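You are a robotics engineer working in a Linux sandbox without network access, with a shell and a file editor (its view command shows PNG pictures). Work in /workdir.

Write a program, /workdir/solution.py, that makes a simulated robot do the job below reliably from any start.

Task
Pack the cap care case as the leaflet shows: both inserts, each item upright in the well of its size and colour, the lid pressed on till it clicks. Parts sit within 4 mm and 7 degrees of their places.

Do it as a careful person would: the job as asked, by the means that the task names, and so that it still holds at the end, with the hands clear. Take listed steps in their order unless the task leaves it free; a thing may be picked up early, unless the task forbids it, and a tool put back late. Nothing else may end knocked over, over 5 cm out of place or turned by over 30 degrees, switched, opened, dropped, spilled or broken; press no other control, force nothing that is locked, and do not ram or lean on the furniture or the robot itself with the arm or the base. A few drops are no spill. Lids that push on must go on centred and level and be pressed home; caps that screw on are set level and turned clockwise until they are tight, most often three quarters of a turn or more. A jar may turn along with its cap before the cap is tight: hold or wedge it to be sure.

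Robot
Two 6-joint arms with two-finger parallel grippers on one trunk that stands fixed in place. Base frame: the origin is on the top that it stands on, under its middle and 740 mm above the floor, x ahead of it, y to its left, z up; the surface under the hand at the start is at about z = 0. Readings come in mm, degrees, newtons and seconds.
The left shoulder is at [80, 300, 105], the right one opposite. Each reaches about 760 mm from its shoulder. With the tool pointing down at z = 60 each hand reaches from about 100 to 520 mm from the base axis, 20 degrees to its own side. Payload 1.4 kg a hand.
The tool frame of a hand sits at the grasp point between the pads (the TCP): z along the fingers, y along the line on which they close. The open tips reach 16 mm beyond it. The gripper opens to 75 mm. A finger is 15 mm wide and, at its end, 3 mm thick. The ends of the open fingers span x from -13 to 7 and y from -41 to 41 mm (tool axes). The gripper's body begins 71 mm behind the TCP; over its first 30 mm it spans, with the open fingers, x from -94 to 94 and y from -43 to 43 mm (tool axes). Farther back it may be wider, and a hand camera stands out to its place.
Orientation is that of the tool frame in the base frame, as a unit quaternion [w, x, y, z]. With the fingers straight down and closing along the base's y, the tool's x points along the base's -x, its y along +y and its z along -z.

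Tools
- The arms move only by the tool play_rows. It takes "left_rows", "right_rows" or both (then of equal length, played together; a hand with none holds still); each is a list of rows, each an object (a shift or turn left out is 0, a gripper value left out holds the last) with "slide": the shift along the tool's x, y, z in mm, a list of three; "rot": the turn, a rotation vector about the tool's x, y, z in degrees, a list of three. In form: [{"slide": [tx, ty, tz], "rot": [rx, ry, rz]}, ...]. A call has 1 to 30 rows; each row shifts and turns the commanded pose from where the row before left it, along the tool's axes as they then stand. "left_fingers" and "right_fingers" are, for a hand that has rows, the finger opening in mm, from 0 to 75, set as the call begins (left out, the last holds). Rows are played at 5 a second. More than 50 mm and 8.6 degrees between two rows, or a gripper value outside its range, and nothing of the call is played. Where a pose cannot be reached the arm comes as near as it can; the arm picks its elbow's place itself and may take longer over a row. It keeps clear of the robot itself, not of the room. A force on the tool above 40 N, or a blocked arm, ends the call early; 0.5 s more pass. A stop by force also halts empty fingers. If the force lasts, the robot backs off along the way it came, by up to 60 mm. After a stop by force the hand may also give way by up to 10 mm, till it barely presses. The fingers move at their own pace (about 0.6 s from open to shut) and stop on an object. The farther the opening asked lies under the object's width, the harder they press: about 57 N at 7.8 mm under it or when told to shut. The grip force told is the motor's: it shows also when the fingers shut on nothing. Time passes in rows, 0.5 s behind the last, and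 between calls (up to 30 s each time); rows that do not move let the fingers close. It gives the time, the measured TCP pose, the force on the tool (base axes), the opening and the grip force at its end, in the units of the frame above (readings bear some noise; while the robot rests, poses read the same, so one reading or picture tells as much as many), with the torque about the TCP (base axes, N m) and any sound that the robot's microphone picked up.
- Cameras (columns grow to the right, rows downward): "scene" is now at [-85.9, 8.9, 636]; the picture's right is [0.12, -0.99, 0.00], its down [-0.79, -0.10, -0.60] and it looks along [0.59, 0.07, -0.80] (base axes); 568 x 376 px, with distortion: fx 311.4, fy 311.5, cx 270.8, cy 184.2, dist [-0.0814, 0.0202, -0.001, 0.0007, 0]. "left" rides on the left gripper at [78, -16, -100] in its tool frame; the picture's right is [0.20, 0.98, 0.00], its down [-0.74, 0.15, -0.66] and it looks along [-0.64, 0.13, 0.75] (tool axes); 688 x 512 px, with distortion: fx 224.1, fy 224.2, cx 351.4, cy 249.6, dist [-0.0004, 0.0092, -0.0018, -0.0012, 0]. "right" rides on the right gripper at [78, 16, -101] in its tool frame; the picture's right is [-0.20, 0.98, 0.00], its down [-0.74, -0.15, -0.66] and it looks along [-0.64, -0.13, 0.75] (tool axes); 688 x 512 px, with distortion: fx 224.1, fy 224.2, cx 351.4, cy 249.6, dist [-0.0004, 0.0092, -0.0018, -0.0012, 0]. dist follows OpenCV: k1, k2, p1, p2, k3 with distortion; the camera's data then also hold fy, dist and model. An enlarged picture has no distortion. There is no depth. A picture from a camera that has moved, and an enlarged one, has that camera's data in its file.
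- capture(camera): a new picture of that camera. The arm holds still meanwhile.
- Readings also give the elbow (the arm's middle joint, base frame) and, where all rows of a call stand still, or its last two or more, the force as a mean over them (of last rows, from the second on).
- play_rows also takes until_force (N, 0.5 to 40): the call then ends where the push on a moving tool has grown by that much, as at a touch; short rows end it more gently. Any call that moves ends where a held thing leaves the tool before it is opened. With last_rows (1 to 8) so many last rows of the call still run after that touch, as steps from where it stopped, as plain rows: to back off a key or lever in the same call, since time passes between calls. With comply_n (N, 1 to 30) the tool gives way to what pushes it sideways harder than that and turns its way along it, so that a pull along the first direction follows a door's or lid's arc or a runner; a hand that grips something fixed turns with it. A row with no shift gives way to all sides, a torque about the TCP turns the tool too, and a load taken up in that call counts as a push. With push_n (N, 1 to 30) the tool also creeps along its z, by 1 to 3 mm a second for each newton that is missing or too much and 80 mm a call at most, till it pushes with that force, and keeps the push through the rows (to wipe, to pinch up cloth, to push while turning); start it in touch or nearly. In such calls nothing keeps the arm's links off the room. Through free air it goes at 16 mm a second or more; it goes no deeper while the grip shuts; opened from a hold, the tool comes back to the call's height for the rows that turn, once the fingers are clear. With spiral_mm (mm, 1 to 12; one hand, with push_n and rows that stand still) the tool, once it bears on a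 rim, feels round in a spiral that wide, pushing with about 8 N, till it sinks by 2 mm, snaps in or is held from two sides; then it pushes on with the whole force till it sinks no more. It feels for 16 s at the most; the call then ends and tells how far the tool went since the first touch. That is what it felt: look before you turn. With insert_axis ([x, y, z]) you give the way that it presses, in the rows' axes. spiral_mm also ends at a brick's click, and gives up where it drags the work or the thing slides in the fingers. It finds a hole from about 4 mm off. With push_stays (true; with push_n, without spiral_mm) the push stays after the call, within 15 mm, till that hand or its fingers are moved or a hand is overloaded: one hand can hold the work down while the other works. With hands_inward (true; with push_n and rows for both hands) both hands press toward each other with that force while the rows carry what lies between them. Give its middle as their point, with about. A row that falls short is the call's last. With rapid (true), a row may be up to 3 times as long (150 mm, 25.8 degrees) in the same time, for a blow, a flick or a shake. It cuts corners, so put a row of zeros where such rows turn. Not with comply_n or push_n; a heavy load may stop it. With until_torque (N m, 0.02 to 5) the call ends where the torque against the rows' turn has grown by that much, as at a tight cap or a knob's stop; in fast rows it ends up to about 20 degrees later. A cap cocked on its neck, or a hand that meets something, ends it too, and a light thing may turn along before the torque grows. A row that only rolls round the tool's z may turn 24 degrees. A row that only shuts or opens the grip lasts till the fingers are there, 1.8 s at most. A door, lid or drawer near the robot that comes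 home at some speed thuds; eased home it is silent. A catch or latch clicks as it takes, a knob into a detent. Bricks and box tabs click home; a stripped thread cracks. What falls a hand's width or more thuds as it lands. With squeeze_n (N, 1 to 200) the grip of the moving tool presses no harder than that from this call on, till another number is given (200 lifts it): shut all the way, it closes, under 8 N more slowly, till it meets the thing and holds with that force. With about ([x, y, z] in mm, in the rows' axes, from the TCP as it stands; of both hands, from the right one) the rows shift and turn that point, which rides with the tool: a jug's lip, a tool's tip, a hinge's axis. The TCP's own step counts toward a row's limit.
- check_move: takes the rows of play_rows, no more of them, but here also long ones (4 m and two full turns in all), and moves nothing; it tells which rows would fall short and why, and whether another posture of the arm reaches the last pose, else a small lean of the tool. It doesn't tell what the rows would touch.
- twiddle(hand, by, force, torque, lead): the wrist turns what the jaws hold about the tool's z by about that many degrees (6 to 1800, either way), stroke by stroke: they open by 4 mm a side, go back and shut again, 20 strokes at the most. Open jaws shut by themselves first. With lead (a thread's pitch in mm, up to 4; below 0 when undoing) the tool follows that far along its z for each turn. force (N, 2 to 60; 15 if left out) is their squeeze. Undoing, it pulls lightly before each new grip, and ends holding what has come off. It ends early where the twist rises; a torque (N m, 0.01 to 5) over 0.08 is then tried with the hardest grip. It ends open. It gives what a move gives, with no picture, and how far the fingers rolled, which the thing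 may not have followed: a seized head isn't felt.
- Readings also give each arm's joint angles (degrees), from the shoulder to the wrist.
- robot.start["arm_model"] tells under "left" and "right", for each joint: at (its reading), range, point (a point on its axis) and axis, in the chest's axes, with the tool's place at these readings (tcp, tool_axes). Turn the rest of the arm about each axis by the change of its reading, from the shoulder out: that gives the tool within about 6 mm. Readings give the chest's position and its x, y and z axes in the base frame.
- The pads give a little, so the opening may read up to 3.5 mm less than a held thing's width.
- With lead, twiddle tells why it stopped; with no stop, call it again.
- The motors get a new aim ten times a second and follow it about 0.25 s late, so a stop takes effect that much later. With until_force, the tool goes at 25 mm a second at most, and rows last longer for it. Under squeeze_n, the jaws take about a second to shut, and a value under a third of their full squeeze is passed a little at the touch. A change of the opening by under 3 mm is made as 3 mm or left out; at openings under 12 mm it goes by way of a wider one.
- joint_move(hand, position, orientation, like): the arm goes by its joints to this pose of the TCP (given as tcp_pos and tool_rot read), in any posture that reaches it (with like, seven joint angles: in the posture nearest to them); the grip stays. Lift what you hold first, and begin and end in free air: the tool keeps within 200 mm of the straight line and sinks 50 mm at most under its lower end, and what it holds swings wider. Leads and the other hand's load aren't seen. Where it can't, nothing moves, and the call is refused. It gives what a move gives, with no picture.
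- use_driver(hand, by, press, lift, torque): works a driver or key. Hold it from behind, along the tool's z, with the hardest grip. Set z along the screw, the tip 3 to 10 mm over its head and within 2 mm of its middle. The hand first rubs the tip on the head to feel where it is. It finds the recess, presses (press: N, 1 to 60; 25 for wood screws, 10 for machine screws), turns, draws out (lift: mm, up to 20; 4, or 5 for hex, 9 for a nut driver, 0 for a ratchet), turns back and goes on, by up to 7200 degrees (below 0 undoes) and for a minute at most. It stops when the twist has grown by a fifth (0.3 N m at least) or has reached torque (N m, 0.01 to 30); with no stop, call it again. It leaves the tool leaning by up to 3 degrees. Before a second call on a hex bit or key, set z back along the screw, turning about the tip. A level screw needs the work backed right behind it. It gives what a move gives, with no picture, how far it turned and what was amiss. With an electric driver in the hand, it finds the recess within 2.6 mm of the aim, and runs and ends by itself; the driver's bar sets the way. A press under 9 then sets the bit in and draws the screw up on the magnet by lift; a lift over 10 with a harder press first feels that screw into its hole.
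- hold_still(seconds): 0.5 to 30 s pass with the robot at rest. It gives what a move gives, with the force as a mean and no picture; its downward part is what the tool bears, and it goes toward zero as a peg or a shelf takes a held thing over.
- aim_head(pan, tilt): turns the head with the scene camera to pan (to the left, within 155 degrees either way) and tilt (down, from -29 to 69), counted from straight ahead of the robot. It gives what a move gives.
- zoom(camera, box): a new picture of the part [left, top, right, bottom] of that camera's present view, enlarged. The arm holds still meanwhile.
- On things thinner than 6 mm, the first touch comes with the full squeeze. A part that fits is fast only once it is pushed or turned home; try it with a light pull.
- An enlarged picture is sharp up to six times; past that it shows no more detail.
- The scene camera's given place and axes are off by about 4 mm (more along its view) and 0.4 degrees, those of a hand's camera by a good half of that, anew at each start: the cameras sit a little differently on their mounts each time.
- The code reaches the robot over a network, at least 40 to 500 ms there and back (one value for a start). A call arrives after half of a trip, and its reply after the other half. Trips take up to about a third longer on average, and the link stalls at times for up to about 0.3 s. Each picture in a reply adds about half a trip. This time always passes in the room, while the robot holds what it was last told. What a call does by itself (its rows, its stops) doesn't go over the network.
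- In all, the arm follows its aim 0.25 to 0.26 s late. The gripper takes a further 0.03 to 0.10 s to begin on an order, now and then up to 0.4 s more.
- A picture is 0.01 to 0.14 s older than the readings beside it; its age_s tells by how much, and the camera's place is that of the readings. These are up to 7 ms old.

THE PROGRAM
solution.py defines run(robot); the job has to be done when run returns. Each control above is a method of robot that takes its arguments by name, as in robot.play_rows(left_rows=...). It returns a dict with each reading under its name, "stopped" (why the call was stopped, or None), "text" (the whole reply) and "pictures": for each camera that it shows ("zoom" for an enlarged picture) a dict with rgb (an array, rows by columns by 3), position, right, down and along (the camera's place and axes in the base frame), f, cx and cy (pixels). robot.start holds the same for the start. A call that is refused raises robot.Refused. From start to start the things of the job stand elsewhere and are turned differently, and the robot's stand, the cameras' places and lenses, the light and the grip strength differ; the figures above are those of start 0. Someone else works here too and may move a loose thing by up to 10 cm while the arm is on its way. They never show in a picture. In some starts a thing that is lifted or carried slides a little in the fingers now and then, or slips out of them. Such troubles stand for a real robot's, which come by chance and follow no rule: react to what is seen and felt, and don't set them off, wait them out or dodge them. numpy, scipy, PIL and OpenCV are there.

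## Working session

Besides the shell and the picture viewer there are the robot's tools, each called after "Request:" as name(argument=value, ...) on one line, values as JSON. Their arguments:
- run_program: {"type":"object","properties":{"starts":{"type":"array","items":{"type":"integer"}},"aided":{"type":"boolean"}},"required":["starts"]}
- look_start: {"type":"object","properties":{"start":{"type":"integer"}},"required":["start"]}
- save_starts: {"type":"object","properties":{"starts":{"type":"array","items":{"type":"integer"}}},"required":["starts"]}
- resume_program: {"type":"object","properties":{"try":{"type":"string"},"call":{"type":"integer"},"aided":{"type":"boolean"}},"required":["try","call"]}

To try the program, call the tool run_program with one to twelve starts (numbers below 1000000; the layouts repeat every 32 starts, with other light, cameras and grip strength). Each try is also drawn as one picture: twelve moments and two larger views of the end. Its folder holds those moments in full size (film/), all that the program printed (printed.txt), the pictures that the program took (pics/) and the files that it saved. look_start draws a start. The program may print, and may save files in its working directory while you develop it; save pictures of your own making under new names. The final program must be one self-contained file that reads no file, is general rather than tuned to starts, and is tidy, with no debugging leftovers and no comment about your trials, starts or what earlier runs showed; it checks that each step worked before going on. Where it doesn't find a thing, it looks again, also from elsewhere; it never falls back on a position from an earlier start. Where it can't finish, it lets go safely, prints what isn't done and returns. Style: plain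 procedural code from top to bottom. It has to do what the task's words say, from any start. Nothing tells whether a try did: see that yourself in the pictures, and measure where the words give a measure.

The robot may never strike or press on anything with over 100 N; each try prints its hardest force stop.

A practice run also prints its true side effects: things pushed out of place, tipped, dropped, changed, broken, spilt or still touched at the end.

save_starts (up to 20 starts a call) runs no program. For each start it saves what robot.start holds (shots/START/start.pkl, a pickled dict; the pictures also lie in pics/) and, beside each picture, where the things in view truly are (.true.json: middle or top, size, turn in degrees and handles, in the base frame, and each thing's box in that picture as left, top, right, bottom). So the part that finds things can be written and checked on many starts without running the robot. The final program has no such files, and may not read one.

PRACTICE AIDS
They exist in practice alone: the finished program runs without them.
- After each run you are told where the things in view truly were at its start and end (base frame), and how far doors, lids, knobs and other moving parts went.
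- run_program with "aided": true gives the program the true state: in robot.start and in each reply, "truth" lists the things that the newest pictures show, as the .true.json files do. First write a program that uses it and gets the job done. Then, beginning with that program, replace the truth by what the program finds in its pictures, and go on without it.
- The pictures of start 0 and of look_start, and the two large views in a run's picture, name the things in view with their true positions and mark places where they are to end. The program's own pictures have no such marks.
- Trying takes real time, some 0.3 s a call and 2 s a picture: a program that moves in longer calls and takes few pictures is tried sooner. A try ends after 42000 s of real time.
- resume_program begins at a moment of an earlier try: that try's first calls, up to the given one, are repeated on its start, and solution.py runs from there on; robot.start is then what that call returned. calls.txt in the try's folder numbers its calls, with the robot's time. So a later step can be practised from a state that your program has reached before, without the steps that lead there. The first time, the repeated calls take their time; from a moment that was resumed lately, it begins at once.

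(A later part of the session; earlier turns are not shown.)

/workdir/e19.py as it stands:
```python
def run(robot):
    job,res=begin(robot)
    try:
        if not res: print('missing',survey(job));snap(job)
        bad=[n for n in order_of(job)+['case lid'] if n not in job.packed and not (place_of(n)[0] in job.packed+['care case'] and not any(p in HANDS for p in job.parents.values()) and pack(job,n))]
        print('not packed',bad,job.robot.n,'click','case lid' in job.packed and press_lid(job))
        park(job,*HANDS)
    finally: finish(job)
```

```bash
cd /workdir; wc -l src/*.py e19.py spy.py; cat build.sh; cat src/10_base.py src/20_shapes.py src/30_arm.py
```

```text
  104 src/10_base.py
  270 src/20_shapes.py
  121 src/30_arm.py
  198 src/40_vision.py
  298 src/45_belief.py
  141 src/50_find.py
  139 src/55_clear.py
   82 src/60_move.py
  204 src/65_plan.py
   74 src/70_survey.py
  213 src/80_handle.py
   44 src/90_run.py
    8 e19.py
   85 spy.py
 1981 total
#!/bin/bash
cd /workdir
cat src/[0-9]*.py > sol.py
if [ -n "$1" ]; then cat sol.py "$@" > solution.py; else cp sol.py solution.py; fi
python3 -c "import ast;ast.parse(open('/workdir/solution.py').read())"
"""Pack the cap care case: inserts, jars, bottles, rolls and blocks, pens, lid.

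Lengths are in mm and angles in degrees; a pose is a 4x4 matrix in the base frame.
"""
import itertools
from types import SimpleNamespace

import cv2
import numpy as np
from scipy.sparse.csgraph import dijkstra
from scipy.spatial import ConvexHull
from scipy.spatial.transform import Rotation

# ---------------------------------------------------------------- poses


def spin(axis, angle):
    """Rotation matrices about axis 0, 1 or 2; the angle may be an array."""
    angle = np.radians(angle)
    i, j = (axis + 1) % 3, (axis + 2) % 3
    rot = np.zeros(np.shape(angle) + (3, 3))
    rot[..., axis, axis] = 1
    rot[..., i, i] = rot[..., j, j] = np.cos(angle)
    rot[..., j, i] = np.sin(angle)
    rot[..., i, j] = -np.sin(angle)
    return rot


def pose(place=(0, 0, 0), rot=np.eye(3)):
    place, rot = np.asarray(place, float), np.asarray(rot, float)
    out = np.zeros(np.broadcast_shapes(place.shape[:-1], rot.shape[:-2]) + (4, 4))
    out[..., :3, :3] = rot
    out[..., :3, 3] = place
    out[..., 3, 3] = 1
    return out


def standing(x, y, yaw=0.0, z=0.0):
    return pose(np.stack(np.broadcast_arrays(x, y, z), -1), spin(2, yaw))


def inverse(frame):
    rot = np.swapaxes(frame[..., :3, :3], -1, -2)
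    return pose(-(rot @ frame[..., :3, 3:])[..., 0], rot)


def carry(frame, points):
    """Points (n by 3) taken through one pose or through each of many."""
    return np.asarray(points, float) @ np.swapaxes(frame[..., :3, :3], -1, -2) + frame[..., None, :3, 3]


def nudge(step):
    """The pose of a shift and a rotation vector (six numbers)."""
    step = np.asarray(step, float)
    rot = Rotation.from_rotvec(step[..., 3:].reshape(-1, 3), degrees=True).as_matrix()
    return pose(step[..., :3], rot.reshape(step.shape[:-1] + (3, 3)))


def step_of(frame):
    return np.concatenate([frame[..., :3, 3], Rotation.from_matrix(frame[..., :3, :3]).as_rotvec(degrees=True)], -1)


def adjoint(frame):
    """Turns a small step in the frame's own axes into the same step in the outer axes."""
    rot = frame[:3, :3]
    out = np.zeros((6, 6))
    out[:3, :3] = out[3:, 3:] = rot
    out[:3, 3:] = np.radians(np.cross(frame[:3, 3], rot.T).T)
    return out


def lifted(frame, height):
    return pose([0, 0, height]) @ frame


def yaw_of(frame):
    return np.degrees(np.arctan2(frame[..., 1, 0], frame[..., 0, 0]))


def lean_of(frame):
    return np.degrees(np.arccos(np.clip(frame[..., 2, 2], -1, 1)))


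def wrap(angle, period=360.0):
    return (angle + period / 2) % period - period / 2


def norm(vector):
    return np.linalg.norm(vector, axis=-1)


def unit(vector):
    return vector / np.maximum(norm(vector), 1e-9)[..., None]


def box_planes(low, high):
    return np.c_[np.vstack([np.eye(3), -np.eye(3)]), np.r_[high, np.negative(low)]]


def moved_planes(frame, planes):
    normals = planes[:, :3] @ frame[:3, :3].T
    return np.c_[normals, planes[:, 3] + normals @ frame[:3, 3]]


# ---------------------------------------------------------------- what the things look like

COLOURS = {
    'wood': (170, 135, 90), 'orange': (225, 115, 48), 'green': (88, 140, 82), 'blue': (75, 108, 170),
    'purple': (130, 80, 150), 'pink': (230, 130, 145), 'yellow': (235, 190, 58), 'teal': (52, 147, 142),
    'black': (52, 50, 48), 'red': (220, 68, 57), 'tan': (210, 170, 112), 'white': (240, 226, 203),
    'cream': (245, 220, 175), 'brown': (128, 85, 54), 'grey': (150, 145, 138), 'slate': (118, 116, 114),
    'felt': (64, 98, 67), 'navy': (62, 72, 98), 'hole': (40, 23, 11), 'dark': (36, 33, 30), 'rack': (185, 140, 85),
    'steel': (125, 130, 150), 'paper': (185, 165, 140), 'print': (72, 72, 56),
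}
SIDE_LIGHT = np.array([0.6, 0.54, 0.48])
UP = np.array([0.0, 0.0, 1.0])
INSERT_TOP, CASE_FLOOR, CASE_TOP, LID_TOP, LID_SEAT, RACK_TOP = 20.0, 6.0, 32.0, 72.0, 19.0, 24.0
BAYS = {'grey insert': -74.5, 'green insert': 74.5}
RIM = 4.2

# name: insert, x and y of the well, half sizes (a radius where the second is 0), colour, form
ITEMS = {
    'balm jar': ('grey insert', 42.1, 61.1, 19, 0, 'purple', 'jar'),
    'paste jar': ('grey insert', 42.1, 0, 19, 0, 'pink', 'jar'),
    'wax jar': ('grey insert', 42.1, -61.1, 19, 0, 'yellow', 'jar'),
    'proofer bottle': ('grey insert', -42.1, 61.1, 15, 0, 'orange', 'bottle'),
    'rinse bottle': ('grey insert', -42.1, 0, 15, 0, 'green', 'bottle'),
    'wash bottle': ('grey insert', -42.1, -61.1, 15, 0, 'blue', 'bottle'),
    'lint refill': ('green insert', 51.5, 61.1, 17, 0, 'white', 'roll'),
    'stain soap': ('green insert', 51.5, 0, 11, 23, 'cream', 'block'),
    'felt brush': ('green insert', 51.5, -61.1, 11, 23, 'brown', 'brush'),
    'sweatband tape': ('green insert', 0.3, 61.1, 20, 0, 'tan', 'roll'),
    'suede eraser': ('green insert', 0.3, -61.1, 9, 18, 'grey', 'block'),
    'teal fabric pen': ('green insert', -50.5, 68.5, 7, 0, 'teal', 'pen'),
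    'purple fabric pen': ('green insert', -50.5, 22.8, 7, 0, 'purple', 'pen'),
    'black fabric pen': ('green insert', -50.5, -22.8, 7, 0, 'black', 'pen'),
    'red fabric pen': ('green insert', -50.5, -68.5, 7, 0, 'red', 'pen'),
}
D = dict(jar_h=44, bot_h=77.5, cap_r=10.3, cap_z=63, cap_rho=1.5, sh_z=57.7, sh_rho=5, lab0=23, lab1=49, bot_r=15.1,
         jar_r=19, jar_rho=2.5, jar_w0=5.1, jar_w1=27, jar_w2=30.6, pen_r=6.9, pen_z=46.2, pen_rho=2,
         hole=10, roll_rho=1.4, block_rho=1.5, br_z=21.3, br_rho=6, br_in=1,
         lip_a=148.6, lip_b=93.75, in_a=147.4, in_b=92.6, base_a=153.8, base_b=98.6, base_z=18.5, div=1.3, div_z=16.2,
         rack_a=90, rack_b=20, rack_z=24, ins_z=20,
         ins_a=72, ins_b=92, ins_sx=0, ins_sy=0, g_in=1, g_out=5.2)


def contour(a, b, spacing, inset=0.0):
    """Points and outward normals round a circle (b = 0) or a rectangle, short of its corners by inset."""
    if b == 0:
        turn = np.linspace(0, 2 * np.pi, max(16, round(2 * np.pi * round(a) / spacing)), endpoint=False)
        normals = np.stack([np.cos(turn), np.sin(turn), 0 * turn], -1)
        return a * normals, normals
    points, normals = [], []
    for side, (out, half) in enumerate([(a, b), (b, a)] * 2):
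        count = max(2, round(2 * round(half) / spacing))
        along = ((np.arange(count) + 0.5) / count * 2 - 1) * (half - inset)
        rot = spin(2, 90 * side)
        points.append(np.stack([out + 0 * along, along, 0 * along], -1) @ rot.T)
        normals.append(np.tile(rot[:, 0], (count, 1)))
    return np.vstack(points), np.vstack(normals)


def tone(colour, light=1.0):
    return np.log(np.array(COLOURS[colour], float) * light + 20)


def add_edge(shape, points, face, other, across=None, radius=0.0, colours=None, weight=1.0):
    """An edge between two faces, or a change of colour on one face in the direction across."""
    face, other = np.broadcast_to(face, points.shape), np.broadcast_to(other, points.shape)
    across = unit(face + other) if across is None else np.broadcast_to(across, points.shape)
    along = unit(np.cross(face, across))
    contrast = unit(tone(colours[1]) - tone(colours[0])) if colours else np.zeros(3)
    rest = np.tile([*contrast, radius, weight], (len(points), 1))
    shape['edges'].append(np.hstack([points, along, across, face, other, rest]))


def add_spots(shape, points, normals, colour):
    normals = np.broadcast_to(normals, points.shape)
    shape['spots'].append(np.hstack([points, normals, tone(colour, np.where(normals[:, 2:] > 0.5, 1.0, SIDE_LIGHT))]))


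def add_solid(shape, a, b, low, high, x=0.0, y=0.0):
    """An upright prism as the planes that bound it: a normal and an offset each."""
    sides = 16 if b == 0 else 4
    normals = np.vstack([spin(2, np.arange(sides) * 360 / sides)[:, :, 0], UP, -UP])
    reach = [a] * sides if b == 0 else [a, b, a, b]
    shape['solids'].append(np.c_[normals, normals @ [x, y, 0] + [*reach, high, -low]])


def add_part(shape, a, b, low, high, radius, spacing, foot=True, crease=0.3):
    """A cylinder or box with rounded edges; its foot is left out where it stands on another part."""
    add_solid(shape, a, b, low, high)
    points, normals = contour(a - radius, b and b - radius, spacing, 1.0)
    add_edge(shape, points + (high - radius) * UP, UP, normals, radius=radius, weight=crease)
    if foot:
        add_edge(shape, points + (low + radius) * UP, -UP, normals, radius=radius, weight=crease)
    heights = np.linspace(low + radius + 1, high - radius - 1, max(2, round((high - low) / spacing)))
    if b == 0:
        shape['flanks'].append((a, heights))
    for sx, sy in itertools.product((-1, 1), (-1, 1)) if b else ():
        corner = np.array([sx * (a - radius), sy * (b - radius), 0])
        add_edge(shape, corner + heights[:, None] * UP, [sx, 0, 0], [0, sy, 0], radius=radius, weight=crease)


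def add_band(shape, a, b, heights, colour):
    points, normals = contour(a, b, 9, 3)
    for height in heights:
        add_spots(shape, points + height * UP, normals, colour)


def add_stripe(shape, radius, height, below, above):
    points, normals = contour(radius, 0, 2.5)
    add_edge(shape, points + height * UP, normals, normals, UP, colours=(below, above))


def add_top(shape, a, b, height, colour, spacing=5):
    add_spots(shape, contour(a, b, spacing)[0] + height * UP, UP, colour)


def new_shape(a, b, height, period, patch):
    """period: the turn after which it looks the same; patch: height, half sizes and colour of its top."""
    return dict(a=a, b=b, height=height, period=period, patch=patch, edges=[], flanks=[], spots=[], solids=[], clear=0,
                shrink=1.2, middle=height / 2 * UP, extent=norm([a, b, height / 2]))


def item_shape(a, b, colour, form):
    height = {'jar': D['jar_h'], 'bottle': D['bot_h'], 'pen': 80, 'roll': 60 if colour == 'white' else 42}.get(form, 44)
    shape = new_shape(a, b, height, 180 if b else 0, (height, a, b, colour))
    if form == 'jar':
        add_part(shape, D['jar_r'], 0, 0, height, D['jar_rho'], 2.5)
        add_top(shape, 13, 0, height, colour)
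        add_band(shape, a, 0, (10, 36), colour)
        for level, colours in ((D['jar_w0'], ('white', colour)), (D['jar_w1'], (colour, 'white')), (D['jar_w2'], ('white', colour))):
            add_stripe(shape, a, level, *colours)
    elif form == 'bottle':
        shape['patch'] = (height, 11, 0, colour)
        add_part(shape, D['bot_r'], 0, 0, D['sh_z'], D['sh_rho'], 2.5, foot=False, crease=0)
        points, normals = contour(a - 1.5, 0, 2.5)
        add_edge(shape, points + 1.5 * UP, -UP, normals, radius=1.5, weight=0)
        add_part(shape, D['cap_r'], 0, D['cap_z'], height, D['cap_rho'], 2.5, foot=False)
        add_top(shape, 6, 0, height, colour)
        add_band(shape, 11, 0, (69,), colour)
        add_band(shape, a, 0, (12, 51), colour)
        add_band(shape, a, 0, (25, 43), 'white')
        add_stripe(shape, a, D['lab0'], colour, 'white')
        add_stripe(shape, a, D['lab1'], 'white', colour)
    elif form == 'pen':
        add_part(shape, D['pen_r'], 0, 0, height, D['pen_rho'], 2.0, crease=0)
        add_top(shape, 2, 0, height, colour)
        add_band(shape, a, 0, (56, 70), colour)
        add_band(shape, a, 0, (12, 30, 40), 'white')
        add_stripe(shape, a, D['pen_z'], 'white', colour)
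    elif form == 'roll':
        shape['patch'] = (height, 9, 0, 'hole')
        add_part(shape, a, 0, 0, height, D['roll_rho'], 2.5)
        points, normals = contour(D['hole'], 0, 2.0)
        add_edge(shape, points + height * UP, UP, UP, normals, colours=('hole', colour))
        add_top(shape, 5, 0, height, 'hole')
        add_top(shape, a / 2 + 5.5, 0, height, colour, 4)
        add_band(shape, a, 0, (15, height - 12), colour)
    elif form == 'block':
        add_part(shape, a, b, 0, height, D['block_rho'], 2.5, crease=0.5)
        add_top(shape, a / 2, b - 5, height, colour)
        add_band(shape, a, b, (12, 38), colour)
    else:
        shape['shrink'] = 2.0
        add_part(shape, a, b, D['br_z'], height, D['br_rho'], 2.5, foot=False, crease=0)
        add_part(shape, a - D['br_in'], b - D['br_in'], 0, D['br_z'], 2.0, 4.0, crease=0)
        add_top(shape, a / 2, b - 6, height, colour)
        add_band(shape, a, b, (33,), colour)
        add_band(shape, a - 1, b - 1, (10,), 'dark')
    return shape


def insert_shape(name, body):
    top = D['ins_z']
    shape = new_shape(72, 92, 42, 360, (top, 72, 92, body))
    add_part(shape, D['ins_a'], D['ins_b'], 0, top, 0.0, 9.0)
    add_solid(shape, 6, 16, top, 42)
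    for insert, x, y, a, b, colour, _ in ITEMS.values():
        if insert != name:
            continue
        x, y = x * (1 + D['ins_sx'] / 50), y * (1 + D['ins_sy'] / 60)
        for grow, colours in ((D['g_in'], ('dark', colour)), (D['g_out'], (colour, body))):
            points, normals = contour(a + grow, b and b + grow, 4.0, 1.0)
            inside = np.abs(points[:, 0] + x) < 71
            add_edge(shape, points[inside] + [x, y, top], UP, UP, normals[inside], colours=colours)
        points = contour(a + 1 + RIM / 2, b and b + 1 + RIM / 2, 10)[0]
        add_spots(shape, points + [x, y, top], UP, colour)
    for x, y in itertools.product((-20, -68), range(-80, 81, 16)):
        add_spots(shape, np.array([[x + 3.0 * (x > -30 and body == 'slate') - 12 * (x > -30 and body == 'felt'), y, top]]), UP, body)
    return shape


def case_shape():
    """A base with a ledge for the lid, a tapering lip with a bright top, and a rib between the bays."""
    shape = new_shape(154, 99, CASE_TOP, 180, (CASE_TOP / 2, 154, 99, 'navy'))
    shape['shrink'] = 0.9
    lip_a, lip_b, in_a, in_b, base_z = (D[k] for k in ('lip_a', 'lip_b', 'in_a', 'in_b', 'base_z'))
    for sign in (-1, 1):
        add_solid(shape, 1.5, 95.7, 0, CASE_TOP, x=sign * 149)
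        add_solid(shape, 150.5, 1.5, 0, CASE_TOP, y=sign * 94.2)
        add_solid(shape, 3.25, 99, 0, base_z, x=sign * 150.75)
        add_solid(shape, 154, 3.15, 0, base_z, y=sign * 95.85)
    add_solid(shape, D['div'], in_b, 0, D['div_z'])
    points, normals = contour(D['base_a'], D['base_b'], 7, 8)
    add_edge(shape, points, -UP, normals, weight=0)
    add_edge(shape, points + base_z * UP, UP, normals, weight=0.3)
    points, normals = contour(lip_a, lip_b, 6, 5)
    taper = unit(normals + 0.65 * UP)
    add_edge(shape, points - 0.45 * normals + CASE_TOP * UP, UP, UP, normals, colours=('navy', 'steel'), weight=0.7)
    add_edge(shape, points + 0.45 * normals + CASE_TOP * UP, taper, taper, normals, colours=('steel', 'navy'), weight=0.7)
    add_edge(shape, points + 0.45 * normals + CASE_TOP * UP, UP, taper, weight=0)
    add_edge(shape, points + 1.9 * normals + (CASE_TOP - 2.3) * UP, taper, normals, weight=0)
    points, normals = contour(in_a, in_b, 9, 6)
    add_edge(shape, points + CASE_FLOOR * UP, UP, UP, normals, weight=0.3)
    points, normals = contour(D['div'], 90, 7)
    sides = normals[:, 0] ** 2 > 0.5
    add_edge(shape, points[sides] + D['div_z'] * UP, UP, normals[sides], weight=0)
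    for x in (-120, -75, -30, 30, 75, 120):
        add_spots(shape, np.array([[x, y, CASE_FLOOR] for y in (-70, -25, 25, 70)], float), UP, 'navy')
    return shape


def lid_shape():
    """A clear box that tapers toward its top, with a handle."""
    shape = new_shape(154, 99, 94, 180, (94, 45, 12, 'navy'))
    shape['clear'], shape['shrink'] = 1, 1.6
    add_part(shape, 152.5, 97.4, 0, 71, 0.0, 6.0, foot=False, crease=0.15)
    points, normals = contour(154, 99, 6, 5)
    add_edge(shape, points, -UP, normals, weight=0)
    add_part(shape, 45, 12, LID_TOP, 94, 4.5, 2.5, crease=0)
    add_top(shape, 34, 4, 94, 'navy')
    add_band(shape, 45, 12, (86,), 'navy')
    return shape


def rack_shape():
    shape = new_shape(90, 20, RACK_TOP, 180, None)
    add_part(shape, D['rack_a'], D['rack_b'], 0, D['rack_z'], 0.0, 5.0, crease=1.0)
    add_top(shape, 85, 15, RACK_TOP, 'rack', 15)
    return shape


def leaflet_shape():
    """A board that leans back; its own origin lies under the dark picture at its lower right."""
    board = pose([-23.5, 100, 0], spin(1, -60))
    shape = new_shape(130, 310, 257, 360, (40, 22, 52, 'print'))
    face = board[:3, 2]
    shape['solids'].append(moved_planes(board, box_planes((-3, -210, -12), (297, 210, 0))))
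    points, normals = contour(148.5, 210, 12, 4)
    low = points[:, 0] < 0
    add_edge(shape, carry(board, points[low] + [148.5, 0, 0]), face, face, normals[low] @ board[:3, :3].T, weight=0.5)
    points, normals = contour(34.2, 53.5, 5, 2)
    add_edge(shape, carry(board, points + [46.3, -101, 0]), face, face, normals @ board[:3, :3].T, colours=('print', 'paper'))
    for x, y in itertools.product((25, 47, 69), (-140, -115, -85, -60)):
        add_spots(shape, carry(board, [[x, y, 0]]), UP, 'print')
    for x, y in itertools.product((20, 45, 70), (-185, -25, 25, 180)):
        add_spots(shape, carry(board, [[x, y, 0]]), UP, 'paper')
    return shape


def make_shapes():
    shapes = {name: item_shape(*row[3:]) for name, row in ITEMS.items()}
    shapes.update({'grey insert': insert_shape('grey insert', 'slate'), 'green insert': insert_shape('green insert', 'felt'),
                   'care case': case_shape(), 'case lid': lid_shape(), 'pen rack': rack_shape(), 'leaflet': leaflet_shape()})
    for shape in shapes.values():
        shape['edges'], shape['spots'] = np.vstack(shape['edges']), np.vstack(shape['spots'])
    return shapes


SHAPES = make_shapes()


# ---------------------------------------------------------------- the arms

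HANDS = {'left': -1, 'right': 1}
LOW = np.array([-148.0, -88, 2, -88, 2, -118])
HIGH = np.array([173.0, 118, 175, 88, 178, 118])
WRIST_TO_TCP = np.array([44.0, 0.0, 166.3])
DOWN = np.diag([-1.0, 1.0, -1.0])
UPPER_ARM, FOREARM, FOREARM_CRANK = 264.0, np.hypot(245, 60), np.arctan2(60, 245)


def arm_base(hand):
    return np.array([60.0, -300.0 * HANDS[hand], 105.0])


def links(hand, joints):
    """The poses of the five links and of the tool, for one set of joint angles or for many."""
    side, q = HANDS[hand], np.moveaxis(np.asarray(joints, float), -1, 0)
    turret = pose(arm_base(hand), spin(2, side * q[0]))
    upper = turret @ pose([20, 0, 0], spin(1, q[1]))
    fore = upper @ pose([0, 0, UPPER_ARM], spin(1, q[2] - 90))
    wrist = fore @ pose([245, 0, 60], spin(1, q[3] - 90))
    neck = wrist @ pose([0, 0, -74], DOWN @ spin(0, side * (q[4] - 90)))
    return turret, upper, fore, wrist, neck, neck @ pose(rot=spin(2, side * q[5])) @ pose(WRIST_TO_TCP)


def tool_of(hand, joints):
    return links(hand, joints)[-1]


def joints_of(hand, tool):
    """The joint angles for tool poses; out of reach, the elbow's angle falls under its limit."""
    side, rot = HANDS[hand], tool[..., :3, :3]
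    centre = tool[..., :3, 3] - rot @ WRIST_TO_TCP - arm_base(hand)
    swing = np.degrees(np.arctan2(centre[..., 1], centre[..., 0]))
    rot = spin(2, -swing) @ rot
    lean = np.degrees(np.arcsin(np.clip(-rot[..., 1, 2], -1, 1)))
    pitch = np.degrees(np.arctan2(-rot[..., 0, 2], -rot[..., 2, 2]))
    rest = np.swapaxes(spin(1, pitch) @ DOWN @ spin(0, lean), -1, -2) @ rot
    out = norm(centre[..., :2]) - 20 + 74 * np.sin(np.radians(pitch))
    up = centre[..., 2] + 74 * np.cos(np.radians(pitch))
    cosine = (out ** 2 + up ** 2 - UPPER_ARM ** 2 - FOREARM ** 2) / (2 * UPPER_ARM * FOREARM)
    bend = np.arccos(np.clip(cosine, -1, 1))
    shoulder = np.degrees(np.arctan2(out, up) - np.arctan2(FOREARM * np.sin(bend), UPPER_ARM + FOREARM * np.cos(bend)))
    elbow = np.degrees(bend + FOREARM_CRANK)
    return np.stack([side * swing, shoulder, np.where(cosine > 1, -100 * cosine, elbow),
                     wrap(pitch + 180 - shoulder - elbow), 90 + side * lean, side * yaw_of(rest)], -1)


def slack(joints):
    """How many degrees the joints stay short of their limits and the elbow short of straight."""
    return np.minimum(joints - np.maximum(LOW, [-148, -88, 24, -88, 12, -118]), np.minimum(HIGH, [173, 118, 175, 88, 168, 118]) - joints).min(-1)


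def grip_turn(yaw, tilt):
    """The tool's axes: fingers down and closing across yaw, then tilted toward yaw about the line they close on."""
    return spin(2, yaw) @ spin(1, -np.asarray(tilt, float)) @ DOWN


def tool_read(reply, hand):
    w, x, y, z = reply[hand + '_tool_rot']
    return pose(reply[hand + '_tcp_pos'], Rotation.from_quat([x, y, z, w]).as_matrix())


def joint_line(hand, start, goal, length=40.0, angle=7.0):
    """Joint angles from start to goal, in steps that move the tool by that length and angle at most."""
    tools = tool_of(hand, np.linspace(start, goal, 25))
    steps = step_of(inverse(tools[:-1]) @ tools[1:])
    count = 24 * max(norm(steps[:, :3]).max() / length, norm(steps[:, 3:]).max() / angle)
    return np.linspace(start, goal, int(count) + 2)[1:]


def gravity(hand, joints):
    """The torque (N m) that the arm's own weight puts on joints 2 to 5."""
    turret, upper, fore, wrist, neck, tool = links(hand, joints)
    pivots = [frame[..., :3, 3] for frame in (upper, fore, wrist, neck)]
    centres = [(a + b) / 2 for a, b in zip(pivots, pivots[1:])] + [carry(tool, [[-38, 0, -90]])[..., 0, :]]
    axes = [turret[..., :3, 1]] * 3 + [HANDS[hand] * neck[..., :3, 0]]
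    torques = []
    for j in range(4):
        lever = sum(mass * (centre - pivots[j]) for mass, centre in zip((1.4, 1.0, 0.8, 0.6)[j:], centres[j:]))
        torques.append(0.00981 * (lever[..., 0] * axes[j][..., 1] - lever[..., 1] * axes[j][..., 0]))
    return np.stack(torques, -1)


def ball_row(start, end, radius, count):
    return np.c_[np.linspace(start, end, count), np.full(count, radius)]


# The finger from tip to root: z in the tool's axes, x of its back edge, thickness. Its front edge is at x = 7.
FINGER = np.array([[16, -9, 3], [6, -13, 4], [-4, -19, 6], [-12, -25, 7.5], [-20, -32, 9], [-30, -42, 12],
                   [-40, -52, 16], [-50, -68, 21], [-60, -95, 26], [-72, -95, 30]], float)
FINGER_POINTS = np.array([(x, y, z) for z, back, thick in FINGER for y in (0, thick)
                          for x in np.linspace(back, 7, int((7 - back) / (9 if z > -35 else 14)) + 2)])
FINGER_PLANES = np.unique(ConvexHull(FINGER_POINTS).equations.round(4), axis=0) * [1, 1, 1, -1]
PALM_BALLS = np.vstack([ball_row((-85, y, -85), (-4, y, -85), 15, 6) for y in (-36, -12, 12, 36)]
                       + [ball_row((-44, 0, -166), (-44, 0, -115), 34, 3)])
LINK_BALLS = [np.zeros((0, 4)), ball_row((0, 0, 120), (0, 0, 264), 42, 5), ball_row((30, 0, 50), (245, 0, 60), 40, 7),
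              ball_row((0, 0, -35), (0, 0, -74), 42, 2), np.zeros((0, 4))]
LINK_BOXES = [(0, box_planes((-34, -34, -105), (34, 34, -35))), (0, box_planes((-20, -42, -40), (50, 42, 30))),
              (1, box_planes((-22, -28, 0), (22, 28, 240))), (2, box_planes((-40, -40, -32), (32, 40, 60))),
              (2, box_planes((0, -25, 38), (275, 25, 85))), (3, box_planes((-35, -35, -105), (35, 35, 0))),
              (4, box_planes((-30, -30, 0), (30, 30, 70)))]
TURRETS = [box_planes(arm_base(hand) - (55, 55, 105), arm_base(hand) + 55) for hand in HANDS]
STAND = [box_planes((-45, -45, 0), (45, 45, 60)), box_planes((-120, -25, 0), (10, 25, 200)),
         box_planes((22, 198, -5), (98, 402, 8)), box_planes((22, -402, -5), (98, -198, 8))]


def hand_balls(hand, opening):
    """The gripper and its camera as balls (x, y, z, radius) in the tool's axes."""
    finger = np.c_[FINGER_POINTS + [0, opening / 2, 0], np.zeros(len(FINGER_POINTS))]
    lens = (84, 16 * HANDS[hand], -107)
    return np.vstack([finger, finger * [1, -1, 1, 1], PALM_BALLS, [[*lens, 21]], ball_row((-10, 0, -150), lens, 9, 7)])


def hand_solids(opening):
    """The fingers and the palm as solids in the tool's axes."""
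    finger = FINGER_PLANES + np.outer(FINGER_PLANES[:, 1], [0, 0, 0, opening / 2])
    half = max(50, opening / 2 + 30)
    return [finger, finger * [1, -1, 1, 1], box_planes((-100, -half, -101), (11, half, -70))]
```

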